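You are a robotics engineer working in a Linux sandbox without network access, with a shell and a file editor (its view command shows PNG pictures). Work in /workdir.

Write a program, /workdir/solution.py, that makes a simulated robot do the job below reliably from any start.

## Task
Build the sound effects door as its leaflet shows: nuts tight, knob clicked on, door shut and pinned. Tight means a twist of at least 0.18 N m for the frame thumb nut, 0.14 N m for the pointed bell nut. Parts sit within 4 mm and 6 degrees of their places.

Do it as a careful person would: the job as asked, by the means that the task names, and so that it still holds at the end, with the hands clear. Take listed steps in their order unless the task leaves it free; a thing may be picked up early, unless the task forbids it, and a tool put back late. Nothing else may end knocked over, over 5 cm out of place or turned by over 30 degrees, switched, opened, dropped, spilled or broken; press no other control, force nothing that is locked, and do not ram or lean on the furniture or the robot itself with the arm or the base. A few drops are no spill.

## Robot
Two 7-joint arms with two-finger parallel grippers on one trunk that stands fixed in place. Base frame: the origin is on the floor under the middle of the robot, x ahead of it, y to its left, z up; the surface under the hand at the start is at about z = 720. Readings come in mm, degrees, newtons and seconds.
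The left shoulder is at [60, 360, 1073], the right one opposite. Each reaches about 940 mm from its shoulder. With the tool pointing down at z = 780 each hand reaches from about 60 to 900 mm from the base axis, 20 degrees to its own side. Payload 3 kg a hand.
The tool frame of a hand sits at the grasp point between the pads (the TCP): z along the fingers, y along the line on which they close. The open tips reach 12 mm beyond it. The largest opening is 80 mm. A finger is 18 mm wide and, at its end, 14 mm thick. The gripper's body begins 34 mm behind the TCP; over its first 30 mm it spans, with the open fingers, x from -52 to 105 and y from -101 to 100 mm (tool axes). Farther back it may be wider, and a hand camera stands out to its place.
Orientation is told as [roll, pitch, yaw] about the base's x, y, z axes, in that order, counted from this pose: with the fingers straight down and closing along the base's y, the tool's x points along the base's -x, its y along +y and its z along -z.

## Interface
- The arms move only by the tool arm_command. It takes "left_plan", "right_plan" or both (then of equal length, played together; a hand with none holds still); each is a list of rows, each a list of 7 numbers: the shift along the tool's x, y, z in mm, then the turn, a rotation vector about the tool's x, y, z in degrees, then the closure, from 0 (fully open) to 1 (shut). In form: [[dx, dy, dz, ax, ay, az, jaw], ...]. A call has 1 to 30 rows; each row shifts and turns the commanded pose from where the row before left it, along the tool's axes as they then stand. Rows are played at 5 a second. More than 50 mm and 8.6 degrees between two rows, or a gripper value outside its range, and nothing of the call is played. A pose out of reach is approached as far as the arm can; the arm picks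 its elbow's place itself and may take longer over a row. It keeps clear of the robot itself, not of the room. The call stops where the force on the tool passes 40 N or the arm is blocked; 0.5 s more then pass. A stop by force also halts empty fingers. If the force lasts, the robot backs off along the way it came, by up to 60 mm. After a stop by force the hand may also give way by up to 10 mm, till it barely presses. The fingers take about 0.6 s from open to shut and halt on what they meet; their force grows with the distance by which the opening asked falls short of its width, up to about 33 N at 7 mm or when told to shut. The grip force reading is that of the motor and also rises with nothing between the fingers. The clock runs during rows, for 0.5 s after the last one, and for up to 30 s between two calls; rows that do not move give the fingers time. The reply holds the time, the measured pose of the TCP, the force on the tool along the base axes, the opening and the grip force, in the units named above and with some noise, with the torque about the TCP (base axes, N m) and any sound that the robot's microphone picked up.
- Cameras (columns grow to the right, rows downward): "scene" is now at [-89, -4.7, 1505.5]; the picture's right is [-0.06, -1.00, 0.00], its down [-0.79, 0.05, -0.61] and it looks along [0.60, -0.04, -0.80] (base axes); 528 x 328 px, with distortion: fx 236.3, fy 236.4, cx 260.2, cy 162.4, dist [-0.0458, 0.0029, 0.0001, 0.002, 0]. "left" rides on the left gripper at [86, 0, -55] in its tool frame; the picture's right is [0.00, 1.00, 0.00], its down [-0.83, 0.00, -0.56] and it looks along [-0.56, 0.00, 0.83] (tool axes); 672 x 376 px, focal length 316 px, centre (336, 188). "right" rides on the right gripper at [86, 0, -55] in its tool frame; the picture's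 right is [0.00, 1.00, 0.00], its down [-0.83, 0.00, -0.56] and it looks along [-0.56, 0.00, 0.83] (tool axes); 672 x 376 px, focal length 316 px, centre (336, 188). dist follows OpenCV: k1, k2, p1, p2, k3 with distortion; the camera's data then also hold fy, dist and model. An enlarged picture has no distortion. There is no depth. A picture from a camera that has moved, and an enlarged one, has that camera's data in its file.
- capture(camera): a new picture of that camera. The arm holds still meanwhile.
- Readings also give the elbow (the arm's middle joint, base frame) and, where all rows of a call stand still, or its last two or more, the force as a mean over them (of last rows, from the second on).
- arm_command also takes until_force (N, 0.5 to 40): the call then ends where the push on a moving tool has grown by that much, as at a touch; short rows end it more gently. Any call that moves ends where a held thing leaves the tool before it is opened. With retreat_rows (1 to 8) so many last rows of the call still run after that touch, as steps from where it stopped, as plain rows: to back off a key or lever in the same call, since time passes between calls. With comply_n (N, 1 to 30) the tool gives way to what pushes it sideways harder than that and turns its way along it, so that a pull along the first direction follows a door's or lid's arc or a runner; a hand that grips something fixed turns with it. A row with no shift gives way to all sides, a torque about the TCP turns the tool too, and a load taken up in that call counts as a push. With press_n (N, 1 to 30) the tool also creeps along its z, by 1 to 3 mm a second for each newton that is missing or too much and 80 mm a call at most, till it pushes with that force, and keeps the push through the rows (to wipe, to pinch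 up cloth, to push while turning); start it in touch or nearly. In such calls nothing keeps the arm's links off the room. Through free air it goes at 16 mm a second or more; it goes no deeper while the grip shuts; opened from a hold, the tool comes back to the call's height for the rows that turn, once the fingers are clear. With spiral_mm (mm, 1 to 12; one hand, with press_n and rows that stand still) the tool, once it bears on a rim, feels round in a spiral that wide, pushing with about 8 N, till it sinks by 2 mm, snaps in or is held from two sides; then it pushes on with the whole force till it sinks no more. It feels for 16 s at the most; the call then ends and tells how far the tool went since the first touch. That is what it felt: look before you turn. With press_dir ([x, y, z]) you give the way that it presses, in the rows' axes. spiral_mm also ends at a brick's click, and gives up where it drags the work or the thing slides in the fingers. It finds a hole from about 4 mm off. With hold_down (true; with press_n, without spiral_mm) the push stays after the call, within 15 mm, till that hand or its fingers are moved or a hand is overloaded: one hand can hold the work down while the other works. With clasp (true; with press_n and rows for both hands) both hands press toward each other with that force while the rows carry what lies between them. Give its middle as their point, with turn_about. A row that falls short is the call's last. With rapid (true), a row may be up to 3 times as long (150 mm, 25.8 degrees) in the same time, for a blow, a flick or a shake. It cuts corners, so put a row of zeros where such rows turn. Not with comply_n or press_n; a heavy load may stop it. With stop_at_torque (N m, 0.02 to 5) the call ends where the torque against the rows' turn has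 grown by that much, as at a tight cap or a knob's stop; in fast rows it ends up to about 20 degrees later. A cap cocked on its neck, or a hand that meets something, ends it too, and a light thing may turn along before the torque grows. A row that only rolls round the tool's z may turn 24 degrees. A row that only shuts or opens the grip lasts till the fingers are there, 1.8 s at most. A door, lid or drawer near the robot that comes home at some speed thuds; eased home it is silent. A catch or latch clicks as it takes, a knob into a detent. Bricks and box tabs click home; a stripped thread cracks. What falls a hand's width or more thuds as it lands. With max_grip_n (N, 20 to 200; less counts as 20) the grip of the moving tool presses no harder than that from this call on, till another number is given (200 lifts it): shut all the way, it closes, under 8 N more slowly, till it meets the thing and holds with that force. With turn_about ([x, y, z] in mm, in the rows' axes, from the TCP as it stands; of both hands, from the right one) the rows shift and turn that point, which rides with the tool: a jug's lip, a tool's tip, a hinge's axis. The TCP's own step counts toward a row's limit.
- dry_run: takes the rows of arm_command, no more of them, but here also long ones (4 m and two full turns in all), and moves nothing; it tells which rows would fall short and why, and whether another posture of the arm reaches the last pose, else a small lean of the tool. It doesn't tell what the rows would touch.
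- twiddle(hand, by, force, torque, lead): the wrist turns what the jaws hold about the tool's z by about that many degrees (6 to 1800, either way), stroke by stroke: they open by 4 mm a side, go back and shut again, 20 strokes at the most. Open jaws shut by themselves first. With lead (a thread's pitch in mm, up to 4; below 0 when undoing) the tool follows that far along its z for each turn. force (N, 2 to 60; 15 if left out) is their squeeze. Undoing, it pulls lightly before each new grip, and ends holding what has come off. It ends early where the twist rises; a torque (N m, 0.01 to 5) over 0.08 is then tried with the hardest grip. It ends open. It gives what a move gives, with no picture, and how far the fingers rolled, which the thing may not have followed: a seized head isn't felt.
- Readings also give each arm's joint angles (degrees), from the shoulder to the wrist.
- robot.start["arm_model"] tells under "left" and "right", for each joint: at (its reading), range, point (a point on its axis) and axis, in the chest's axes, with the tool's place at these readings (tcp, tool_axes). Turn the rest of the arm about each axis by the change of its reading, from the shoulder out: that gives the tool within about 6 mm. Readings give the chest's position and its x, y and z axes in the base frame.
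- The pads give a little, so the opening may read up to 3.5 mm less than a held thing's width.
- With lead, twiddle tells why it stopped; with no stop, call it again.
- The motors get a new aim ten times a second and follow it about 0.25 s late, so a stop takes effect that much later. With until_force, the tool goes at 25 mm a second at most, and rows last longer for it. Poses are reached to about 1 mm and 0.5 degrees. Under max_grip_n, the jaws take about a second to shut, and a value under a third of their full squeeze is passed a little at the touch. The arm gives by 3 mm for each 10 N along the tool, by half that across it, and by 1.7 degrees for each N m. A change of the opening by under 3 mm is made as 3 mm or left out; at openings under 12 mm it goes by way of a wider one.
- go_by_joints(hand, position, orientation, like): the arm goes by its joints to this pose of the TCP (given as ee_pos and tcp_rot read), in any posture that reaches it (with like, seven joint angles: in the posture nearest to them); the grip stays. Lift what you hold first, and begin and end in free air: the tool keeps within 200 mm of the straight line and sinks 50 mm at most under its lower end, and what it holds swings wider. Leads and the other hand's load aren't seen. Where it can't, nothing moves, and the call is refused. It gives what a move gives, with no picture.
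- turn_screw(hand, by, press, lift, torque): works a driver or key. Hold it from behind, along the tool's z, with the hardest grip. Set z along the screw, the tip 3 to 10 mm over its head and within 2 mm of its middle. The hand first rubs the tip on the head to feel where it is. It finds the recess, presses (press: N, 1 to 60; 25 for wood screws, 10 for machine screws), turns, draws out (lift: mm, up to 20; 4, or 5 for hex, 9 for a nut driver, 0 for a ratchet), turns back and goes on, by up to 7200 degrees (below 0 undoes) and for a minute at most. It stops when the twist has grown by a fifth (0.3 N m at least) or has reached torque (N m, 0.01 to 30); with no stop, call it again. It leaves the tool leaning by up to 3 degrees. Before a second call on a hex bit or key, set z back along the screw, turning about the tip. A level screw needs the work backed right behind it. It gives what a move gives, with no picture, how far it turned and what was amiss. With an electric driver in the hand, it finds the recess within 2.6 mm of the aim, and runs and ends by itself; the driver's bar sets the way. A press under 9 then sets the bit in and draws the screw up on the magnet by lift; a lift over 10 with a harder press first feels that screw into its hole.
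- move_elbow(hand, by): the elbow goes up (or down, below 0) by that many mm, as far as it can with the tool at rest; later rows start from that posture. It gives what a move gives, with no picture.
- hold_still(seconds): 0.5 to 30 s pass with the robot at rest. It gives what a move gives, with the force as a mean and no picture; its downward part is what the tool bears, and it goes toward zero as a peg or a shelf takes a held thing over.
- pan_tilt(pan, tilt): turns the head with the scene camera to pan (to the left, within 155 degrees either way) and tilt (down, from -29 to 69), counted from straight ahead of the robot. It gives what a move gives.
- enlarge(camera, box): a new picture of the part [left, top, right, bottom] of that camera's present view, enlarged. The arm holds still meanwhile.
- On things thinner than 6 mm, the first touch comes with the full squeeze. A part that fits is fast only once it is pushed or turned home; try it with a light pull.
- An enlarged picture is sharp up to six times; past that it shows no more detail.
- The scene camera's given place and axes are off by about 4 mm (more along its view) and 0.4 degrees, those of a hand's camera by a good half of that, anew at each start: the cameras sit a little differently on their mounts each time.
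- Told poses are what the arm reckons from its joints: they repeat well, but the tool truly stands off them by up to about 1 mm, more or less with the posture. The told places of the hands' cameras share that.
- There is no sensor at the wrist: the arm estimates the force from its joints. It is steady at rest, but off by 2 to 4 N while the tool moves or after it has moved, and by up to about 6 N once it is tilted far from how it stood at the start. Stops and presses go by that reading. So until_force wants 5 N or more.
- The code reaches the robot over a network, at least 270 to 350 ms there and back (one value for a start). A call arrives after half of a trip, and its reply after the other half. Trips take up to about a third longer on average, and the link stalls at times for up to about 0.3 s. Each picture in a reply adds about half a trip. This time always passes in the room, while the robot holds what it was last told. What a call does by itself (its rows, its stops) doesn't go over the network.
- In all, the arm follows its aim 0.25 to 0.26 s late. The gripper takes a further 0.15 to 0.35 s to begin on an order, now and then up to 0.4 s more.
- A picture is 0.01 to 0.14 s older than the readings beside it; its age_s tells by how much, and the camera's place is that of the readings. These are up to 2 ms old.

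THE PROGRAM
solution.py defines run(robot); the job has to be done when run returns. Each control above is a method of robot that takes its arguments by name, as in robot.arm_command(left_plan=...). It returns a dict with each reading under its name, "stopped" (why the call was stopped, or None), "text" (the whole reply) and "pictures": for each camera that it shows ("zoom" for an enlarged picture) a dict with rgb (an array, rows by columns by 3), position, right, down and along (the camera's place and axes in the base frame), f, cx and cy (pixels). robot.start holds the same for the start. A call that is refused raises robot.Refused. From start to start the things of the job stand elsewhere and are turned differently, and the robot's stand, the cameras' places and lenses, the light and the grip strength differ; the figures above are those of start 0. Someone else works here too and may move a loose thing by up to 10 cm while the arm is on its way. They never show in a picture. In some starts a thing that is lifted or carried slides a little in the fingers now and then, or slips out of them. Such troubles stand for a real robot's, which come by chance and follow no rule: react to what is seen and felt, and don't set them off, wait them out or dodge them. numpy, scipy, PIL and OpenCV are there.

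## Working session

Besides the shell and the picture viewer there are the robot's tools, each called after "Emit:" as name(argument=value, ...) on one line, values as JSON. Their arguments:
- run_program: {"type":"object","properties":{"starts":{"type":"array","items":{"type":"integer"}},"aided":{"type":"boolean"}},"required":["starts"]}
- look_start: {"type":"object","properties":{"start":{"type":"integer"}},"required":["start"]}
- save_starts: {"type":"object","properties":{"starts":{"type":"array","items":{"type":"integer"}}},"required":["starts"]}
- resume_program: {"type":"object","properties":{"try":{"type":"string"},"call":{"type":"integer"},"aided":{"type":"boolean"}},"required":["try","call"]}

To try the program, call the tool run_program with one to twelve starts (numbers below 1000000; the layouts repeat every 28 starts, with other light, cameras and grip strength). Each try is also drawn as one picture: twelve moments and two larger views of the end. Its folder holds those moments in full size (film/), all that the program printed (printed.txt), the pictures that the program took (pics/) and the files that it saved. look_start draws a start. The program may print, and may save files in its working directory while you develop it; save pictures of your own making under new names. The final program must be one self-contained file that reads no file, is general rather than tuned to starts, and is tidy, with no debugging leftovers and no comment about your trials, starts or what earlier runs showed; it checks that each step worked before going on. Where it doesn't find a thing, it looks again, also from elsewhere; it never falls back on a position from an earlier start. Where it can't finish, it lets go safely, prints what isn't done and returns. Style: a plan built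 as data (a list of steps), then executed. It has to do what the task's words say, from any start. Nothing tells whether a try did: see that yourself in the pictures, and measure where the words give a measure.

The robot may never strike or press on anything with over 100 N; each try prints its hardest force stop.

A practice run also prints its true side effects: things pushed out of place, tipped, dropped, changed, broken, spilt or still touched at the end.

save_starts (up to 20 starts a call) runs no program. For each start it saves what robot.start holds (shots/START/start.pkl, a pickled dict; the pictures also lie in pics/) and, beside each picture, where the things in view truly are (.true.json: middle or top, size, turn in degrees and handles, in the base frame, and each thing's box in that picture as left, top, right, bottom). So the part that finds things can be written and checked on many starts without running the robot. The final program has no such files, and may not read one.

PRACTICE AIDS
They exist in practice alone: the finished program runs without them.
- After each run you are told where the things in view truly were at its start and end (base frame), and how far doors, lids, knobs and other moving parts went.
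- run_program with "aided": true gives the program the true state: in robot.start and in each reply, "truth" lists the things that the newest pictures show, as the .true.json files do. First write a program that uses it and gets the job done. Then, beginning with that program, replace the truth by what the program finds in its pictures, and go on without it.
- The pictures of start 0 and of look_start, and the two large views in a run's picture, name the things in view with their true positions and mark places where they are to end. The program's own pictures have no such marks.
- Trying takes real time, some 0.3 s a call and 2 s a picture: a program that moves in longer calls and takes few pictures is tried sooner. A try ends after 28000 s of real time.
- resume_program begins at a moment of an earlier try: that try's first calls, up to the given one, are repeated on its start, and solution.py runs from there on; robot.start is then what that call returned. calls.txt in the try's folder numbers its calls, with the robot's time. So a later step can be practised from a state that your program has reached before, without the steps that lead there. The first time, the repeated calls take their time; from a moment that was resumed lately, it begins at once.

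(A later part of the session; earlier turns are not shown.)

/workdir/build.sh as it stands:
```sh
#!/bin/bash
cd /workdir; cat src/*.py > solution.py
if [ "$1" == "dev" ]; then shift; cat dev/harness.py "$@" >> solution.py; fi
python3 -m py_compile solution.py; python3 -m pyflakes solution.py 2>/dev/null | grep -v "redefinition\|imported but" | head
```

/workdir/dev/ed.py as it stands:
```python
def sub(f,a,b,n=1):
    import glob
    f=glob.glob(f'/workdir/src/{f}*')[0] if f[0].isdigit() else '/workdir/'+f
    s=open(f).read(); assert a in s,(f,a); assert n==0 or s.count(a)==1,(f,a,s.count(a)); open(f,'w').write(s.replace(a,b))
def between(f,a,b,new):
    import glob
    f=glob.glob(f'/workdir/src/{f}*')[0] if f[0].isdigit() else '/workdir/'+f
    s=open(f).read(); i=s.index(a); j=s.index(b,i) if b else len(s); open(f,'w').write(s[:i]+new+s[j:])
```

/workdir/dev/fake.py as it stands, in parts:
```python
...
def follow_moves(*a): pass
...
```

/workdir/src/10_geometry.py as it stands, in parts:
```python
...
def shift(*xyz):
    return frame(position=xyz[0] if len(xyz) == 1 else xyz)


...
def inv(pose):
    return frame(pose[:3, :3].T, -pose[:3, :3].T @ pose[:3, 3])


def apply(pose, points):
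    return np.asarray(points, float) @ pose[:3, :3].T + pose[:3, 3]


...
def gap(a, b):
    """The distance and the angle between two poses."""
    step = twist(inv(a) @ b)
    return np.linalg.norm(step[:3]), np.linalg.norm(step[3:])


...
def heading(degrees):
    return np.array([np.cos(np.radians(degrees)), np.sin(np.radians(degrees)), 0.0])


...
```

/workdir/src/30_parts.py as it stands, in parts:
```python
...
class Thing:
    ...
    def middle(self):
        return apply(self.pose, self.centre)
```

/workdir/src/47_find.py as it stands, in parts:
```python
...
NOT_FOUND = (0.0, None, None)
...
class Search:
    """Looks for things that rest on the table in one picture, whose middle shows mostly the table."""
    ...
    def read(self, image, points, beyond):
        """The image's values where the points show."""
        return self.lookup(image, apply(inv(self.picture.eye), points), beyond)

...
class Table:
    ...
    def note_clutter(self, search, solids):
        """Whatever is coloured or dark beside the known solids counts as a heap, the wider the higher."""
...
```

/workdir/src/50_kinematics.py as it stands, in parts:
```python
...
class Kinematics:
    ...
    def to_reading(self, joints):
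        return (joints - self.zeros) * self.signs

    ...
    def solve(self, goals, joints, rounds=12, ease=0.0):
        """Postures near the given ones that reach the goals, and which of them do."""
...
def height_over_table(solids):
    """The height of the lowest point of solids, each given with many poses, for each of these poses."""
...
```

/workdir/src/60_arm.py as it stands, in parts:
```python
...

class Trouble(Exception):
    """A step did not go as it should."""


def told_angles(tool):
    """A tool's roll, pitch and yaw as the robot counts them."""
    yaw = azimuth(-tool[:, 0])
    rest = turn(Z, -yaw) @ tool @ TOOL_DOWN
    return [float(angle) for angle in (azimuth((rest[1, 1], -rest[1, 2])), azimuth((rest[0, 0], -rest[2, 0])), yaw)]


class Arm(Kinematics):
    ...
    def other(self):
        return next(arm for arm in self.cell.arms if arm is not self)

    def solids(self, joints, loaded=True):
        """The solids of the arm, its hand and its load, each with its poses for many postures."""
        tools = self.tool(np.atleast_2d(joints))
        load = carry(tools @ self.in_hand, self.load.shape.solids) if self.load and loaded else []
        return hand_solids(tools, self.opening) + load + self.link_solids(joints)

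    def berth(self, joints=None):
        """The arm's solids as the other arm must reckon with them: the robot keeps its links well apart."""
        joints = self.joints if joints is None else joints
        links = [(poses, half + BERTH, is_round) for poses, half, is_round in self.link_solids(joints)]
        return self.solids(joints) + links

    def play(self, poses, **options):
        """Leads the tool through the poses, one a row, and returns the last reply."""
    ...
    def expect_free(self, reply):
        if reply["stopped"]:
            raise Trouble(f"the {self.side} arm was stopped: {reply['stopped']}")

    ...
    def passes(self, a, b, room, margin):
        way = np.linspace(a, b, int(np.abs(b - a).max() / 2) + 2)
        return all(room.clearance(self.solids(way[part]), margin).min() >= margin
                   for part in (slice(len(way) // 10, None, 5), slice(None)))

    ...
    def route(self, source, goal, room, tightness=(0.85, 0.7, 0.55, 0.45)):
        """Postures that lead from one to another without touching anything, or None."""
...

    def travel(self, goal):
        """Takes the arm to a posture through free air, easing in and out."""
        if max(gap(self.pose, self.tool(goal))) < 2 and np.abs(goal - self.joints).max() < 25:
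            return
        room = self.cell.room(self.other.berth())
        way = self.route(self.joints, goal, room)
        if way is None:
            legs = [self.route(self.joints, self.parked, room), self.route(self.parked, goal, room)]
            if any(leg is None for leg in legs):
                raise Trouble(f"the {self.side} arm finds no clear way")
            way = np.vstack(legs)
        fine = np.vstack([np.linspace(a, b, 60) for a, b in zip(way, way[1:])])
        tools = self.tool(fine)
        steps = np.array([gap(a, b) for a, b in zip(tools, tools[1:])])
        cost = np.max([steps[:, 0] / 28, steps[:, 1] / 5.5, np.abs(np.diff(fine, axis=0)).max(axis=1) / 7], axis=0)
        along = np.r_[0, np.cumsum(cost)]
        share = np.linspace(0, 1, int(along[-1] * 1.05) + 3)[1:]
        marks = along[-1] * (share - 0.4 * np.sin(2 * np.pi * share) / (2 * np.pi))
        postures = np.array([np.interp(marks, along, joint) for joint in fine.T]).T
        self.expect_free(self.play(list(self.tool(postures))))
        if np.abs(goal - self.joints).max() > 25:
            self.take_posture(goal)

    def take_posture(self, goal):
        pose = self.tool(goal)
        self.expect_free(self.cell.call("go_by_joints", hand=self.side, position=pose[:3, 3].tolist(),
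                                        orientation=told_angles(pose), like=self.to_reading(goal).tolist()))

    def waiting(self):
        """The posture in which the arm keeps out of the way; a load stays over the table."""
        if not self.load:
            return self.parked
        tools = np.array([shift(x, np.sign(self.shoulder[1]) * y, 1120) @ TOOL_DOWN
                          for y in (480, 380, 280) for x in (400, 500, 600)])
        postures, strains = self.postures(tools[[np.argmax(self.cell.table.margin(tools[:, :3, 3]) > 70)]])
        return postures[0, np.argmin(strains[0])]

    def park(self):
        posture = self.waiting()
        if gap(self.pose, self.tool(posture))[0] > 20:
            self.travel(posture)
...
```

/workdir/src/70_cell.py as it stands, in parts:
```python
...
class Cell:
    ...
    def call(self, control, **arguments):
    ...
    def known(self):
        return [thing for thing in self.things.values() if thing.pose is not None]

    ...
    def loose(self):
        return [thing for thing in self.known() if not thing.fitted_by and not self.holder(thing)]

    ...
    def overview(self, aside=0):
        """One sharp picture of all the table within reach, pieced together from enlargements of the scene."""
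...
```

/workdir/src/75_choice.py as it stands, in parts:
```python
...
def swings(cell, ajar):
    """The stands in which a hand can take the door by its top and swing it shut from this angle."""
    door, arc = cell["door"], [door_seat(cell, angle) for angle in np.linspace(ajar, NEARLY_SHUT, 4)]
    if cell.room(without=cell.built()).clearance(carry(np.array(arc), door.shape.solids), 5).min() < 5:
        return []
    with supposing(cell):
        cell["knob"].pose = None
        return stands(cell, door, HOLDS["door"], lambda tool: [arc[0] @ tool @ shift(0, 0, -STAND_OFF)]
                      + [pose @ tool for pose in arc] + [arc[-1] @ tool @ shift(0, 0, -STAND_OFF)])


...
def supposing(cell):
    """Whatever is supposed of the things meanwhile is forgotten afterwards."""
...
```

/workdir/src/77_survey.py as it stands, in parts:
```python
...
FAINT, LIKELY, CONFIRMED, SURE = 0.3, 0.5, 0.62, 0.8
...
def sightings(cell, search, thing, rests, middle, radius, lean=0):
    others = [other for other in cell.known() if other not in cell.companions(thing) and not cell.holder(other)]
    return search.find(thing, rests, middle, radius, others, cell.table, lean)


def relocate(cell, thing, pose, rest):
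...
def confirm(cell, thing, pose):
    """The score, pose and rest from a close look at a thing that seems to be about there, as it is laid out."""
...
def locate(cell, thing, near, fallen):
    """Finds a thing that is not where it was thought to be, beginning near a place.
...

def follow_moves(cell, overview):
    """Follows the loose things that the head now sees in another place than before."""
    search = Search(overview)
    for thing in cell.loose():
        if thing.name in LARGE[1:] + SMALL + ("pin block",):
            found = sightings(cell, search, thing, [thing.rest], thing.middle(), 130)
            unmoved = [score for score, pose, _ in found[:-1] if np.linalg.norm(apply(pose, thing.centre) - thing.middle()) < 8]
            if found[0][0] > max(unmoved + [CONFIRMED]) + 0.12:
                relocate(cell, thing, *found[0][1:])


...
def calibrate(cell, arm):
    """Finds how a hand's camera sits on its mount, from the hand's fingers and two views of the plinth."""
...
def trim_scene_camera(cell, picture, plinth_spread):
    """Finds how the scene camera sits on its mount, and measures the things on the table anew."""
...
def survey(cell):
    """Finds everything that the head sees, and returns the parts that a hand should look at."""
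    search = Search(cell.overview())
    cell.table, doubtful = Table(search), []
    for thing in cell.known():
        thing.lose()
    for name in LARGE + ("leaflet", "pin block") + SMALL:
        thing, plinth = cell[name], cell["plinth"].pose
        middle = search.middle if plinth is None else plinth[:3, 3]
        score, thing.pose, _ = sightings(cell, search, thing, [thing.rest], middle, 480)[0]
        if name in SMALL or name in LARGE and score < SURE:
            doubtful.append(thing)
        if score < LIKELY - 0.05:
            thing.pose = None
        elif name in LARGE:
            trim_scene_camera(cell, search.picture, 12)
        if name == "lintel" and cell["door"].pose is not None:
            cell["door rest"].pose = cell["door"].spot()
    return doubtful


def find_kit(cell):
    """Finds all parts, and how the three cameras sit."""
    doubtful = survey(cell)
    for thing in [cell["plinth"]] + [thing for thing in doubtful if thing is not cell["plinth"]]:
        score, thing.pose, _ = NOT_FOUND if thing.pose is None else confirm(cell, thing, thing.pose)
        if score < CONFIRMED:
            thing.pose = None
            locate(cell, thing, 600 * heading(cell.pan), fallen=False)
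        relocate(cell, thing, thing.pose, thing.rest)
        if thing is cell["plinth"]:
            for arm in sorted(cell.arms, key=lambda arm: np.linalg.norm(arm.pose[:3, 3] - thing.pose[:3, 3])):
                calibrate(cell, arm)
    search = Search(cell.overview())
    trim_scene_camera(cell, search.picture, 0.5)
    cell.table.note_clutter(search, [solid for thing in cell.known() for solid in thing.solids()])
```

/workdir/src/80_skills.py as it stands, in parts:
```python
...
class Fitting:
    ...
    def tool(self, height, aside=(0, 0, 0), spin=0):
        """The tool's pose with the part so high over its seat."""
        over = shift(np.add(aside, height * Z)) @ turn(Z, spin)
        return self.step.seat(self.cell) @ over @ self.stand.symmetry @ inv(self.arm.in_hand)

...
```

View /workdir/v/a.png

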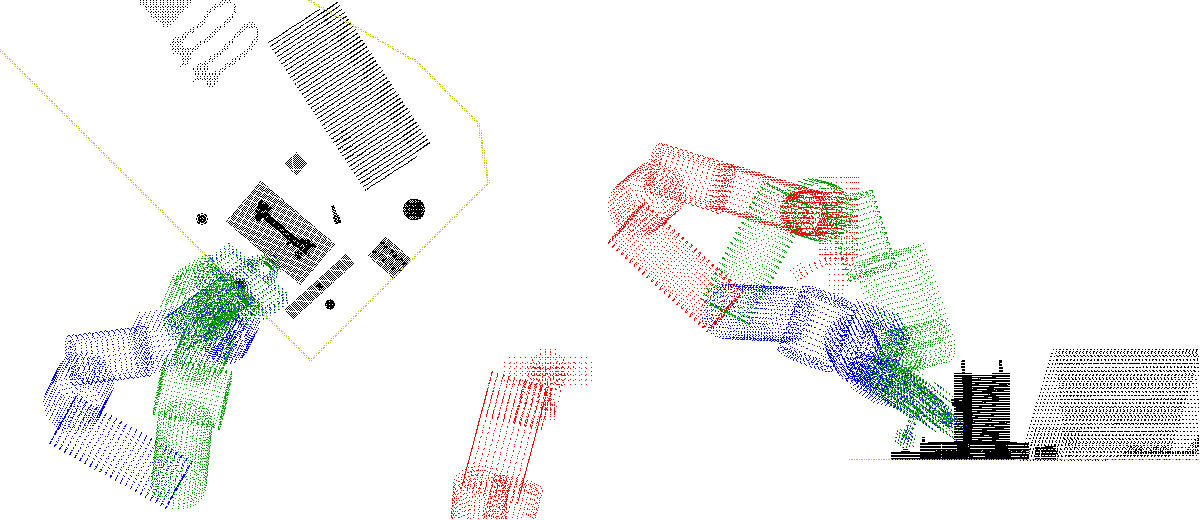

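```bash
cd /workdir && cat > /tmp/e.py <<'EOF'
exec(open('/workdir/dev/ed.py').read())
between('60','    def travel(self, goal):','    def waiting(self):','''    def travel(self, goal):
        """Takes the arm to a posture through free air."""
        room = self.cell.room(self.other.berth())
        if max(gap(self.pose, self.tool(goal))) > 2:
            legs = [self.route(self.joints, goal, room)]
            if legs[0] is None:
                legs = [self.route(self.joints, self.parked, room), self.route(self.parked, goal, room)]
            if any(leg is None for leg in legs):
                raise Trouble(f"the {self.side} arm finds no clear way")
            self.follow(np.vstack(legs))
        if np.abs(goal - self.joints).max() > 25:
            self.swing_elbow(goal, room)

    def follow(self, way):
        """Leads the tool as it goes with a chain of postures, easing in and out."""
        fine = np.vstack([np.linspace(a, b, 60) for a, b in zip(way, way[1:])])
        tools = self.tool(fine)
        steps = np.array([gap(a, b) for a, b in zip(tools, tools[1:])])
        cost = np.max([steps[:, 0] / 28, steps[:, 1] / 5.5, np.abs(np.diff(fine, axis=0)).max(axis=1) / 7], axis=0)
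        along = np.r_[0, np.cumsum(cost)]
        share = np.linspace(0, 1, int(along[-1] * 1.05) + 3)[1:]
        marks = along[-1] * (share - 0.4 * np.sin(2 * np.pi * share) / (2 * np.pi))
        postures = np.array([np.interp(marks, along, joint) for joint in fine.T]).T
        self.expect_free(self.play(list(self.tool(postures))))

    def swing_elbow(self, goal, room):
        """Changes from the posture that the robot has chosen to the planned one, as far as that is safe.

        The tool sways meanwhile, so below the open air this is done by small steps.
        """
        pose, chain = self.tool(goal), [self.joints]
        if height_over_table(self.solids(goal))[0] > OPEN_AIR:
            chain.append(goal)
        else:
            for left in range(int(np.abs(goal - chain[0]).max() / 22) + 1, 0, -1):
                chain += list(self.solve(pose[None], [chain[-1] + (goal - chain[-1]) / left], 20)[0])
            if not all(np.abs(b - a).max() < 45 and self.passes(a, b, room, 5) for a, b in zip(chain, chain[1:])):
                return
        for posture in chain[1:]:
            try:
                reply = self.cell.call("go_by_joints", hand=self.side, position=pose[:3, 3].tolist(),
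                                       orientation=told_angles(pose), like=self.to_reading(posture).tolist())
            except Trouble:
                return
            self.expect_free(reply)

''')
sub('60','''

class Trouble(Exception):''','''
OPEN_AIR = 300.0    # how high over the table a hand is clear of everything


class Trouble(Exception):''')
between('77','def find_kit(cell):',None,'''def make_sure_of(cell, thing):
    """Looks closely at a thing that the head has seen, and searches for it if it is not there."""
    score, thing.pose, _ = NOT_FOUND if thing.pose is None else confirm(cell, thing, thing.pose)
    if score < CONFIRMED:
        thing.pose = None
        locate(cell, thing, 600 * heading(cell.pan), fallen=False)
    relocate(cell, thing, thing.pose, thing.rest)


def align_scene_camera(cell):
    """Makes the head see the plinth where the hands have measured it."""
    picture, plinth = cell.overview(), cell["plinth"]
    with supposing(cell):
        score, seen, _ = sightings(cell, Search(picture), plinth, [plinth.rest], plinth.middle(), 40)[0]
    if score < LIKELY:
        raise Trouble("the head does not see the plinth where the hands did")
    amend = shift((plinth.middle() - apply(seen, plinth.centre)) * (1, 1, 0))
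    for thing in cell.loose():
        if thing is not plinth:
            thing.pose = amend @ thing.pose
    picture.lens = inv(picture.stance) @ amend @ picture.eye
    trim_scene_camera(cell, picture, 0.5)


def find_kit(cell):
    """Finds all parts, and how the three cameras sit."""
    doubtful, plinth = survey(cell), cell["plinth"]
    make_sure_of(cell, plinth)
    for arm in sorted(cell.arms, key=lambda arm: np.linalg.norm(arm.pose[:3, 3] - plinth.pose[:3, 3])):
        calibrate(cell, arm)
    align_scene_camera(cell)
    for thing in doubtful:
        if thing is not plinth:
            make_sure_of(cell, thing)
    cell.table.note_clutter(Search(cell.overview()), [solid for thing in cell.known() for solid in thing.solids()])
''')
sub('77','''    with supposing(cell):
        score, seen, _ = sightings(cell, Search(picture), plinth, [plinth.rest], plinth.middle(), 40)[0]
''','''    score, seen, _ = sightings(cell, Search(picture), plinth, [plinth.rest], plinth.middle(), 40)[0]
''')
EOF
python3 /tmp/e.py; cat src/47_find*; grep -n "class Thing" -A75 src/30_parts*
```

```text
# ---------------------------------------------------------------- finding things by colour and outline

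NOT_FOUND = (0.0, None, None)
ANY = (-999, 999)
TEAK, BEECH = (ANY, (0, 59), (0.2, 9)), (ANY, (55, 86), (0.22, 9))
PAINTS = {  # ranges of lightness, hue and saturation, all counted from the table's own colour
    "table": ((-0.7, 0.3), ANY, (-1, 0.045)),
    "plain": ((-0.8, 9), ANY, (-1, 0.22)),
    "leaflet": ((0.1, 9), ANY, (0.03, 0.2)),
    "plinth": TEAK, "door rest": TEAK, "pin block": TEAK,
    "hinge post": BEECH, "latch post": BEECH, "lintel": BEECH,
    "door": ((-9, -0.2), (68, 175), (0.18, 9)),
    "bell nut": (ANY, (68, 90), (0.5, 9)),
    "pin": (ANY, (-15, 25), (0.4, 9)),
    "thumb nut": ((-9, -0.4), ANY, (-1, 0.2)),
    "knob": ((-0.15, 9), (0, 110), (0.045, 0.32)),
    "dome": ((-0.8, 9), (0, 110), (0.03, 0.2)),
}


def ground(middle, radius, spacing):
    """Points of the table's plane within a circle."""
    ticks = np.arange(-radius, radius + 1, spacing)
    x, y = (axis.ravel() for axis in np.meshgrid(ticks, ticks))
    return np.c_[x + middle[0], y + middle[1], 0 * x + TABLE_Z][np.hypot(x, y) <= radius]


class Search:
    """Looks for things that rest on the table in one picture, whose middle shows mostly the table."""

    def __init__(self, picture):
        self.picture, self.maps = picture, {}
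        self.middle = picture.eye[:3, 3] + picture.eye[:3, 2] * (TABLE_Z - picture.eye[2, 3]) / picture.eye[2, 2]
        bare = ground(self.middle, 220, 6)
        logs = np.log(cv2.GaussianBlur(picture.rgb.astype(np.float32), (0, 0), 1.2) + 6)
        tints = np.dstack([logs.mean(axis=2), logs[..., 0] - logs[..., 1], logs[..., 1] - logs[..., 2]])
        bare = bare[~hidden(bare, picture.eye[:3, 3], picture.blockers)]
        samples = np.array([self.read(tint, bare, np.nan) for tint in tints.transpose(2, 0, 1)]).T
        samples = np.vstack([samples[np.isfinite(samples[:, 0])], [[4.8, 0.03, 0.05]] * 20])
        for _ in range(2):
            off_colour = np.hypot(*(samples - np.median(samples, axis=0)).T[1:])
            samples = samples[np.argsort(off_colour)[:len(samples) * 2 // 3]]
        light, red, yellow = (tints - np.median(samples, axis=0)).transpose(2, 0, 1)
        self.measures = light, np.degrees(np.arctan2(yellow, red)), np.hypot(red, yellow)

    def read(self, image, points, beyond):
        """The image's values where the points show."""
        return self.lookup(image, apply(inv(self.picture.eye), points), beyond)

    def lookup(self, image, local, beyond):
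        pixels = np.where(local[..., 2:] > 20, self.picture.pixels(local), -1).astype(np.float32)
        rows = np.resize(pixels, (pixels.size // 2048 + 1, 1024, 2))
        values = cv2.remap(image.astype(np.float32, copy=False), rows, None, cv2.INTER_NEAREST, borderValue=beyond)
        return values.ravel()[:pixels.size // 2].reshape(pixels.shape[:-1])

    def painted(self, kind):
        """For each pixel, from 0 to 1, how well it matches the paint of this kind of thing."""
        if kind not in self.maps:
            margins = [np.minimum(measure - low, high - measure) / softness
                       for measure, (low, high), softness in zip(self.measures, PAINTS[kind], (0.2, 6, 0.03))]
            self.maps[kind] = np.clip(np.min(margins, axis=0) + 0.5, 0, 1).astype(np.float32)
            if kind == "knob":  # its neck is of brass
                self.maps[kind] = np.maximum(self.maps[kind], 0.7 * self.painted("bell nut"))
        return self.maps[kind]

    def edge_distances(self):
        """For each of eight directions, how far every pixel is from an edge that runs about that way."""
        slopes = [cv2.Sobel(self.picture.smooth(1.0), cv2.CV_32F, *order) for order in ((1, 0), (0, 1))]
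        strongest = np.hypot(*slopes).argmax(axis=2)[..., None]
        across, down = (np.take_along_axis(slope, strongest, 2)[..., 0] for slope in slopes)
        edges, bins = cv2.Canny(np.int16(across), np.int16(down), 16, 34, L2gradient=True) > 0, np.arctan2(down, across) * 8 / np.pi
        return [cv2.distanceTransform(np.uint8(~(edges & (np.abs((bins - k + 4) % 8 - 4) < 0.9))), cv2.DIST_L2, 3)
                for k in range(8)]

    def colour_scores(self, stencil, kind, places, yaw):
        """How well a thing at each place would cover its paint, with the bare table round it."""
        to_eye, paint = inv(self.picture.eye), self.painted(kind)
        local = np.float32(apply(to_eye, places))[:, None]
        inside, around = (local + np.float32(points @ (to_eye @ turn(Z, yaw))[:3, :3].T) for points in stencil)
        return (self.lookup(paint, inside, 0.4).mean(axis=1)
                + 0.3 * self.lookup(self.painted("table") - paint, around, 0).mean(axis=1))

    def paint_scores(self, thing, poses, solids):
        """How well a thing would cover its paint in each of many like poses."""
        eye = self.picture.eye
        seen = ~hidden(apply(poses[0], thing.body), eye[:3, 3], solids + self.picture.blockers)
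        paint = self.lookup(self.painted(thing.kind), apply_each(inv(eye) @ poses, thing.body[seen]), np.nan)
        return np.nansum(paint, axis=1) / np.maximum(np.isfinite(paint).sum(axis=1), len(seen) / 3)

    def outline_scores(self, thing, poses, tolerance, solids):
        """How near to the picture's edges a thing's edges would lie in each of many poses like the first."""
        eye, pose = self.picture.eye, poses[0]
        points, tangents, _ = thing.shape.contour(apply(inv(pose), eye[:3, 3]))
        few = np.arange(0, len(points), len(points) // 160 + 1)
        few = few[~hidden(apply(pose, points[few]), eye[:3, 3], thing.shape.placed(pose) + solids)]
        run = np.subtract(*(self.picture.project(apply(pose, ends[few])) for ends in (points + tangents, points)))
        bins = np.rint(np.arctan2(run[:, 0], -run[:, 1]) * 8 / np.pi) % 8
        local, reach = apply_each(inv(eye) @ poses, points[few]), tolerance * self.picture.f
        misses = [self.lookup(self.edge_distances[k], local[:, bins == k], np.nan) * local[:, bins == k, 2] / reach
                  for k in range(8)]
        return np.nan_to_num(np.maximum(1 - np.hstack(misses), 0), nan=0.4).sum(axis=1) / max(len(few), 30)

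    def guesses(self, thing, rest, area, solids):
        """The likeliest spots of a thing, first by its paint and then by its outline, and how coarse they are."""
        stencil, eye = (apply(rest, thing.body), thing.surround(rest)), self.picture.eye[:3, 3]
        size = np.linalg.norm(stencil[1], axis=1).max()
        spacing = float(np.clip(size / 9, 3, 14))
        yaws, places = thing.yaws(rest, 4 if size > 200 else 6 if size > 60 else 10), area(spacing)
        centres = places + stencil[0][:, 2].mean() * Z
        to_paint = cv2.distanceTransform(np.uint8(self.painted(thing.kind) < 0.7), cv2.DIST_L2, 3)
        near = self.read(to_paint, centres, 0) * np.linalg.norm(centres - eye, axis=1) / self.picture.f < size / 2
        near &= self.picture.shows(self.picture.project(centres))
        places = places[near][~hidden(centres[near], eye, solids + self.picture.blockers)]
        scores, spots = np.array([self.colour_scores(stencil, thing.kind, places, yaw) for yaw in yaws]), []
        least, moves = max(0.45, scores.max(initial=0) - 0.35), ground((0, 0), 3.5 * spacing, spacing / 2) - TABLE_Z * Z
        moves = moves[np.argsort(np.linalg.norm(moves, axis=1))]
        for _ in range(14):
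            if scores.max(initial=0) <= least:
                break
            place = places[scores.max(axis=0).argmax()]
            close = np.linalg.norm(places - place, axis=1) < 3.2 * spacing
            by_yaw, cases = scores[:, close].max(axis=1), []
            for yaw in yaws[by_yaw > by_yaw.max() - 0.25]:
                around = frame(np.tile(turn(Z, yaw)[:3, :3], (len(moves), 1, 1)), place + moves)
                both = (self.colour_scores(stencil, thing.kind, place + moves, yaw) / 2
                        + self.outline_scores(thing, around @ rest, spacing * 0.8, solids))
                cases.append((both.max(), around[both.argmax()]))
            spots += best_first(cases)[:3]
            scores[:, close] = 0
        return [spot for _, spot in best_first(spots)[:7]], spacing

    def judge(self, thing, rest, spot, spacing, solids, lean):
        """From 0 to 1 how well the picture bears a guess out, and the pose that it refines to."""
        chain = [Unknown(spot, (spacing, spacing, 1.5 + lean, 0.1 + lean, 0.1 + lean, 8)), rest]
        view = (self.picture, [self.picture.eye], self.picture.blockers, [])
        reaches = np.maximum(np.multiply((0.6, 0.3, 0.15, 0), spacing), 1.2)
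        share, = fit([view], [(thing.shape, chain)], solids, reaches)
        pose = chain_pose(chain)
        return share * min(1.0, 0.25 + self.paint_scores(thing, pose[None], solids)[0]), pose

    def find(self, thing, rests, middle, radius, others, table, lean):
        """The score, pose and rest for each place within a circle at which the thing seems to be, the best first.

        It may be off its rest by about lean (mm and degrees). What lies right against the leaflet
        counts for less: it may be one of the leaflet's drawings.
        """
        solids, found = [solid for other in others for solid in other.solids()], [NOT_FOUND]
        in_the_way = [other for other in others if other.firm or not lean]
        points = np.vstack([other.points() for other in in_the_way] + [[0, 0, 1e4]])
        printed = cKDTree(np.vstack([other.points()[:, :2] for other in others if other.kind == "leaflet"] + [[0, 0]]))

        def area(floor, spacing):
            places = ground(middle, radius, spacing)
            places = places[table.margin(places) > -30]
            if floor > TABLE_Z + 20:
                places = places[near_to(points[np.abs(points[:, 2] - floor) < 30], places, thing.size / 2)]
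            return places[~near_to(points[points[:, 2] > floor + 5], places, 8)]

        for rest in rests:
            floor = TABLE_Z + apply(rest, thing.skin)[:, 2].min()
            spots, spacing = self.guesses(thing, rest, functools.partial(area, floor), solids)
            for spot in spots:
                score, pose = self.judge(thing, rest, spot, spacing, solids, lean)
                if not overlaps(thing, pose, in_the_way, 3 + lean):
                    by_leaflet = printed.query(apply(pose, thing.skin[::3])[:, :2])[0].min() < 12
                    found.append((score * (0.75 if by_leaflet else 1), pose, rest))
        return best_first(found)


def best_first(cases):
    return sorted(cases, key=lambda case: -case[0])


def near_to(points, places, distance):
    """Which places lie within a distance of any of the points, seen from above."""
    return cKDTree(points[:, :2]).query(places[:, :2], distance_upper_bound=distance)[0] < distance


def overlaps(thing, pose, others, depth):
    """Whether a thing at a pose would stick so deep in one of the others."""
    points = apply(pose, thing.skin[::3])
    return any(distance_to(apply(inv(at), points), *solid).min() < -depth for other in others for at, *solid in other.solids())


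def climb(thing, pose, searches, solids):
    """Moves a guess, free in all ways, to where several pictures bear it out best."""
    scatter = np.diag(np.square([6 + thing.size / 16] * 3 + [12] * 3))
    for tolerance in np.geomspace(4 + thing.size / 20, 1.5, 10):
        steps = np.vstack([np.zeros(6), CHANCE.multivariate_normal(np.zeros(6), scatter, 500)])
        middle = pose @ shift(thing.centre)
        poses = middle @ from_twist(steps) @ shift(-thing.centre)
        scores = sum(search.outline_scores(thing, poses, tolerance, solids) + search.paint_scores(thing, poses, solids)
                     for search in searches)
        best = steps[np.argsort(-scores)[:20]]
        pose, scatter = middle @ from_twist(best.mean(axis=0)) @ shift(-thing.centre), np.cov(best.T) + scatter / 6
    return pose


class Table:
    """How far the table reaches, and what stands on it that is no part of the job."""

    CELL, CORNER, CELLS = 4.0, np.array([100.0, -1100.0]), (350, 550)

    def __init__(self, search):
        self.clutter = np.zeros((0, 3))
        x, y = np.indices(self.CELLS) * self.CELL + self.CORNER[:, None, None]
        self.grid = np.dstack([x, y, 0 * x + TABLE_Z])
        grey = cv2.morphologyEx(np.uint8(search.read(search.painted("table"), self.grid, 0) > 0.5),
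                                cv2.MORPH_OPEN, np.ones((4, 4)))
        _, labels, stats, _ = cv2.connectedComponentsWithStats(grey, connectivity=4)
        largest = np.uint8(labels == 1 + np.argmax(stats[1:, cv2.CC_STAT_AREA], keepdims=True))
        top = cv2.fillConvexPoly(0 * grey, cv2.convexHull(cv2.findNonZero(largest)), 1)
        self.margins = self.CELL * (cv2.distanceTransform(top, cv2.DIST_L2, 3) - cv2.distanceTransform(1 - top, cv2.DIST_L2, 3))

    def margin(self, points):
        """How far inside the table's edge the points lie."""
        cells = np.clip(np.rint((points[..., :2] - self.CORNER) / self.CELL), 0, np.subtract(self.CELLS, 1)).astype(int)
        return self.margins[cells[..., 0], cells[..., 1]]

    def note_clutter(self, search, solids):
        """Whatever is coloured or dark beside the known solids counts as a heap, the wider the higher."""
        picture = search.picture
        taken = (search.read(search.painted("plain"), self.grid, 1) < 0.5) & (self.margins > 25)
        taken[taken] = ~hidden(self.grid[taken], picture.eye[:3, 3], solids + picture.blockers, 12)
        taken = cv2.morphologyEx(np.uint8(taken), cv2.MORPH_CLOSE, np.ones((4, 4)))
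        heights = 8 + 1.5 * self.CELL * cv2.distanceTransform(taken, cv2.DIST_L2, 3)
        self.clutter = (self.grid + np.minimum(heights, 60)[..., None] * Z)[taken > 0][::2]

    def clear_round(self, points):
        self.clutter = self.clutter[~near_to(points, self.clutter, 20)]
128:class Thing:
129-    """A part of the kit, or something that stands beside it."""
130-
131-    def __init__(self, name, kind):
132-        self.name, self.kind, self.shape = name, kind, SHAPES[kind]
133-        self.skin = skin(self.shape.solids, 10.0 if kind == "leaflet" else 4.0)
134-        self.size, self.centre = np.ptp(self.skin, axis=0).max(), self.skin.mean(axis=0)
135-        spins = 12 if kind in ROUND else {"lintel": 2, "pin block": 4}.get(kind, 1)
136-        self.symmetries = np.array([turn(Z, 360 * i / spins) for i in range(spins)])
137-        self.pose, self.rest = None, LAID_OUT[kind]
138-        self.last_seen = None
139-        self.fitted_by = None   # the step in which it was put in its place
140-        self.handy = False      # whether it lies where it can well be fitted from
141-        self.fast = False       # whether it has been clicked on or turned tight
142-        self.faint = False      # whether it was once missed although it lay where it was thought to
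143-
144-    @functools.cached_property
145-    def body(self):
146-        """Some points within its painted body."""
147-        if self.kind == "leaflet":
148-            page = itertools.product(range(-200, 201, 40), [0], range(8, 190, 30))
149-            return apply(LEAFLET_PAGE, [(x, y, z) for x, y, z in page if x < 50 or z > 90])
150-        cores = [(at, np.maximum(half - 1.5, 0.1), is_round) for at, half, is_round in self.shape.solids if half[0] > 5]
151-        return np.random.default_rng(0).permutation(skin(cores, 3.0))[:60]
152-
153-    def surround(self, rest):
154-        """Points round it at which the table shows as it rests on a spot."""
155-        if self.kind == "leaflet":
156-            beside = [(x, 0, z) for x in (-222, 222) for z in range(20, 150, 30)]
157-            return apply(LEAFLET_PAGE, beside + [(x, 0, -12) for x in range(-200, 201, 30)])
158-        outward = np.array([heading(side) for side in range(0, 360, 15)])
159-        outline = apply(rest, self.skin) * (1, 1, 0)
160-        rim = outline[np.argmax(outline @ outward.T, axis=0)] + 8 * outward
161-        lengths = np.r_[0, np.cumsum(np.linalg.norm(np.roll(rim, -1, axis=0) - rim, axis=1))]
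162-        evenly = np.linspace(0, lengths[-1], 25)[:-1]
163-        return np.transpose([np.interp(evenly, lengths, [*axis, axis[0]]) for axis in rim.T])
164-
165-    def lose(self):
166-        self.last_seen, self.pose, self.fitted_by, self.handy = self.middle(), None, None, False
167-
168-    def spot(self):
169-        """The spot of the table on which it rests."""
170-        ground = self.pose @ inv(self.rest)
171-        return on_table(*ground[:2, 3], azimuth(ground[:3, 0]))
172-
173-    def rest_as_it_is(self):
174-        """Takes it to be loose, and to rest in its present pose on whatever is under it."""
175-        if self.kind in ROUND:
176-            self.pose = self.pose @ turn(Z, azimuth(self.pose[2]))
177-        self.fitted_by, self.rest = None, inv(on_table(*self.middle()[:2], 0)) @ self.pose
178-
179-    def spin(self, symmetry):
180-        """Counts its axes anew; it stays as it is."""
181-        self.pose, self.rest = self.pose @ symmetry, self.rest @ symmetry
182-
183-    def yaws(self, rest, step):
184-        """The turns about the vertical that make a difference to it as it rests."""
185-        if abs(rest[2, 2]) < 0.99:
186-            return np.arange(0, 360, step)
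187-        return np.arange(0, 360 / len(self.symmetries), 90 if self.kind in ROUND else step)
188-
189-    @property
190-    def firm(self):
191-        """Whether it stays where it is when a part falls against it."""
192-        return self.kind not in RESTS or bool(self.fitted_by)
193-
194-    def solids(self):
195-        return self.shape.placed(self.pose)
196-
197-    def points(self):
198-        return apply(self.pose, self.skin)
199-
200-    def middle(self):
201-        return apply(self.pose, self.centre)
```

```bash
cd /workdir && cat > /tmp/e.py <<'EOF'
exec(open('/workdir/dev/ed.py').read())
sub('77','''    cell.table.note_clutter(Search(cell.overview()), [solid for thing in cell.known() for solid in thing.solids()])
''','''    search = Search(cell.overview())
    follow_moves(cell, search)
    cell.table.note_clutter(search, [solid for thing in cell.known() for solid in thing.solids()])
''')
sub('77','''def follow_moves(cell, overview):
    """Follows the loose things that the head now sees in another place than before."""
    search = Search(overview)
''','''def follow_moves(cell, search):
    """Follows the loose things that the head now sees in another place than before."""
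''')
sub('95','follow_moves(cell, overview)','follow_moves(cell, Search(overview))')
EOF
python3 /tmp/e.py; ./build.sh dev; grep -A14 "== fit pin" runs/030_start12/log.txt runs/029_start25/log.txt -h| cut -c1-200; grep -h "pin\*" runs/029*/log.txt runs/030*/log.txt runs/027*/log.txt runs/026*/log.txt | cut -c1-90 | awk '{printf "%s\n",$0}' | head -100
```

```text
== fit pin call 261 t=710 cpu=335 mem=419
  fetch pin r90 1.2
  [268] m33 r2 pin 0.91 
  [274] m34 r2 pin* 0.88 [-0.3 0.0 -0.7 -0.0 -1.0 -0.3] 
  [279] m35 r2 pin* 0.81 [4.2 0.1 -0.9 -0.1 -9.0 0.5] 
  [287] m36 r5 pin* 0.67 [-1.9 -0.2 0.9 0.0 -0.9 -0.1] 
  [289] arm_command right F=[0.3, -3.2, 2.6] z=896.0 w=12.8 stopped=stopped in row 5 (right hand): the force on the tool changed by as much as was asked; the commanded pose now l
  height 26.6
[290] Trouble with the step 'pin the door': the pin does not go into the hasp.
== recover 290 call 290 t=807 cpu=358 mem=419
  [293] m37 r2 pin* 0.95 [-0.2 0.2 0.0 -0.0 1.7 -0.0] 
  [307] m38 s1 plinth 1.00 
  [307] f20 scene lintel 0.98/0.54 [619.0 -92.3 732.7] [620.0, -92.0, 746.0] yaw -40.0 tilt 0
Traceback (most recent call last):
  File "solution.py", line 2883, in _
--
== fit pin call 268 t=625 cpu=111
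  fetch pin r65 0.6
  [273] m33 r2 pin 0.80 
  [279] m34 r2 pin* 0.86 [1.7 0.1 -1.8 -0.0 -0.8 0.1] 
  [283] m35 r2 pin* 0.74 [0.0 -0.1 0.7 0.2 -10.0 0.4] | door 0.86 [-0.0 0.4 1.7 -0.1 -0.1 0.1] 
  [292] m36 r6 pin* 0.78 [0.2 -0.1 -0.4 -0.2 5.0 -1.0] 
  [294] arm_command right F=[0.5, -0.3, -1.0] z=897.7 w=12.6 stopped=stopped in row 5 (right hand): the force on the tool changed by as much as was asked; the commanded pose now l
  height 25.5
[295] Trouble with the step 'pin the door': the pin does not go into the hasp.
== recover 295 call 295 t=693 cpu=128
  [298] m37 r2 pin* 0.94 [1.0 0.1 -1.2 0.0 5.9 0.3] 
  [312] m38 s1 plinth 1.00 [1.1 0.5 -0.8 0.0 0.2 -0.1] 
  fetch pin r65 0.5
  [317] m39 r2 pin* 0.96 
  [327] m40 r6 pin* 0.85 [-1.5 0.1 0.8 0.2 -3.6 0.5] 
  [343] m39 r2 pin* 0.93 [0.3 -0.0 0.3 0.0 -1.3 0.3] 
  [348] m40 r2 pin* 0.93 | plinth 1.00 [-1.8 -3.7 -0.4 -0.0 0.0 0.2] | latch post 0.51 [-2
  [354] m41 r4 pin* 0.79 
  [252] m28 r2 pin* 0.95 [0.8 0.0 -0.2 -0.0 -1.1 0.6] 
  [256] m29 r2 pin* 0.82 
  [265] m30 r6 pin* 0.83 
  [245] m27 r2 pin* 0.87 [-0.3 -0.2 -0.6 0.3 2.0 0.4] 
  [249] m28 r2 pin* 0.88 [0.7 -0.0 -1.9 0.1 -0.2 0.1] 
  [259] m29 r6 pin* 0.79 
  [576] m56 r2 pin* 0.96 
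  [580] m57 r2 pin* 0.95 [0.6 -0.4 0.9 -1.5 0.5 0.5] 
  [584] m58 l2 pin* 0.92 [0.7 0.2 -1.8 -1.1 0.8 0.4] 
  [592] m59 r2 pin* 0.97 
  [607] m61 r2 pin* 0.98 
  [610] m62 l2 pin* 0.89 [-0.4 0.2 -1.1 -0.0 -0.0 0.0] 
  [618] m63 l2 pin* 0.99 [1.2 -0.1 -1.0 -0.4 -2.5 -0.4] 
  [624] m64 l2 pin* 0.84 
  [634] m65 l6 pin* 0.84 
  [282] m35 r2 pin* 0.95 
  [325] m38 r2 pin* 0.96 
  [329] m39 r2 pin* 0.95 
  [335] m40 l2 pin* 0.92 [-1.4 -0.2 0.2 -0.1 -0.5 0.4] 
  [344] m41 l2 pin* 0.85 [0.7 0.0 0.4 0.1 -2.9 0.1] 
  [350] m42 l2 pin* 0.86 [0.0 -0.1 0.3 0.3 4.7 0.2] 
  [361] m43 l6 pin* 0.84 [-0.0 -0.4 0.1 0.6 -1.8 0.1] 
  [83] m5 l2 pin* 0.82 [0.1 0.0 -0.1 -0.0 2.0 0.1] 
  [86] m6 l2 pin* 0.84 
  [294] m37 r2 pin* 0.95 
  [298] m38 r2 pin* 0.80 [0.7 0.0 0.2 0.0 -1.8 0.2] | plinth 0.94 [0.1 -2.0 0.4 -0.1 -0.0 
  [307] m39 r6 pin* 0.88 [-1.0 -0.1 0.5 -0.1 1.6 -0.2] 
  [65] m1 l2 pin* 0.84 [0.5 0.0 -1.0 0.4 1.6 -0.8] 
  [69] m2 l2 pin* 0.91 
  [279] m34 r2 pin* 0.86 [1.7 0.1 -1.8 -0.0 -0.8 0.1] 
  [283] m35 r2 pin* 0.74 [0.0 -0.1 0.7 0.2 -10.0 0.4] | door 0.86 [-0.0 0.4 1.7 -0.1 -0.1 
  [292] m36 r6 pin* 0.78 [0.2 -0.1 -0.4 -0.2 5.0 -1.0] 
  [298] m37 r2 pin* 0.94 [1.0 0.1 -1.2 0.0 5.9 0.3] 
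  [317] m39 r2 pin* 0.96 
  [327] m40 r6 pin* 0.85 [-1.5 0.1 0.8 0.2 -3.6 0.5] 
  [274] m34 r2 pin* 0.88 [-0.3 0.0 -0.7 -0.0 -1.0 -0.3] 
  [279] m35 r2 pin* 0.81 [4.2 0.1 -0.9 -0.1 -9.0 0.5] 
  [287] m36 r5 pin* 0.67 [-1.9 -0.2 0.9 0.0 -0.9 -0.1] 
  [293] m37 r2 pin* 0.95 [-0.2 0.2 0.0 -0.0 1.7 -0.0] 
  [85] m5 l2 pin* 0.73 
  [88] m6 l2 pin* 0.82 [0.1 -0.5 0.1 0.1 -1.1 -1.1] 
  [309] m39 r2 pin* 0.95 
  [313] m40 r2 pin* 0.96 
  [317] m41 l2 pin* 0.96 [-1.2 0.1 -0.4 0.6 -0.5 0.4] 
  [325] m42 l2 pin* 0.88 [0.0 0.1 -0.3 0.0 -3.9 0.1] 
  [331] m43 l2 pin* 0.88 
  [341] m44 l6 pin* 0.86 [-0.7 -0.3 -0.2 0.2 3.1 -0.0] 
  [67] m1 r2 pin* 0.94 [-0.7 -0.0 -1.1 0.3 -0.2 -0.2] 
  [72] m2 r2 pin* 0.97 
  [280] m33 r2 pin* 0.91 [0.2 -0.0 -0.0 -0.1 -1.2 -0.3] 
  [285] m34 r2 pin* 0.83 
  [295] m35 r6 pin* 0.81 
  [61] m1 r2 pin* 0.73 [-0.1 -0.0 -0.0 0.0 -1.0 0.4] 
  [64] m2 r2 pin* 0.72 
  [279] m35 r2 pin* 0.91 [0.2 -0.1 0.0 0.0 -1.4 -0.7] 
  [283] m36 r2 pin* 0.87 [3.0 0.0 0.0 0.0 -11.5 -0.2] 
  [289] m37 r3 pin* 0.86 [-1.7 0.1 -0.2 -0.1 11.2 0.2] 
  [219] m11 r2 pin* 0.82 
  [650] m61 r2 pin* 0.91 
  [653] m62 r2 pin* 0.87 [0.8 0.1 -0.8 0.1 1.5 -0.2] 
  [657] m63 l2 pin* 0.84 
  [665] m64 l2 pin* 0.94 [1.1 -0.0 -0.5 -0.1 -2.1 -0.1] 
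  [672] m65 l2 pin* 0.88 [0.7 -0.0 0.6 -0.1 -3.5 -0.1] 
  [684] m66 l6 pin* 0.89 [-0.8 -0.1 -0.5 -0.2 2.7 -0.3] 
  [63] m1 l2 pin* 0.94 [0.5 -0.1 -1.2 0.0 -0.6 0.3] 
  [66] m2 l2 pin* 0.95 
  [252] m29 l2 pin* 0.88 
  [293] m32 l2 pin* 0.96 [0.9 -0.1 0.0 0.0 -2.3 -0.1] 
  [298] m33 l2 pin* 0.89 
  [307] m34 l6 pin* 0.87 [-0.1 -0.1 -0.1 0.2 1.2 0.1] 
  [65] m1 l2 pin* 0.95 [-0.6 -0.0 0.5 -0.3 1.6 1.3] 
  [68] m2 l2 pin* 0.85 
  [258] m28 r2 pin* 0.93 [0.3 -0.0 0.1 -0.1 -1.8 -0.3] 
  [263] m29 r2 pin* 0.91 [0.8 0.0 -0.5 0.1 1.2 0.2] 
  [272] m30 r6 pin* 0.87 
  [147] m9 l2 pin* 0.86 
  [151] m10 l2 pin* 0.82 
  [351] m34 l2 pin* 0.78 [0.5 1.9 0.4 -0.7 1.9 0.2] 
  [355] m35 l2 pin* 0.91 | plinth 0.98 [-4.4 0.4 3.5 -0.2 0.1 0.4] | door 0.64 [-3.6 0.5 5
  [362] m36 l4 pin* 0.90 | door 0.81 [-1.8 -0.1 -0.8 -0.2 -0.3 -0.2] 
  [65] m1 l2 pin* 0.89 
  [69] m2 l2 pin* 0.97 [1.3 0.2 -1.2 0.2 2.1 -0.7] 
  [255] m29 l2 pin* 0.99 [0.3 0.1 -0.4 -0.1 -2.1 0.0] 
  [261] m30 l2 pin* 0.86 
  [271] m31 l6 pin* 0.77 [0.4 -0.3 -0.7 0.4 1.9 0.4] 
  [102] m1 l2 pin* 0.70 [0.0 -0.2 -0.3 0.1 -2.2 0.0] 
  [106] m2 l2 pin* 0.74 [0.7 0.3 -0.8 -0.1 1.9 0.3] 
  [110] m3 r2 pin* 0.85 [-0.6 0.1 1.4 -0.0 0.3 0.5] 
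  [118] m4 r2 pin* 0.89 
  [123] m5 r2 pin* 0.84 [0.1 0.1 0.1 -1.0 -0.0 -0.6] 
  [332] m33 r2 pin* 0.98 
  [337] m34 r2 pin* 0.94 | door 0.83 [1.5 0.4 -0.5 -0.2 -0.3 -0.1] 
  [346] m35 r6 pin* 0.83 
  [279] m29 l2 pin* 0.81 
  [282] m30 l2 pin* 0.77 
  [286] m31 r2 pin* 0.91 
  [294] m32 r2 pin* 0.91 
```

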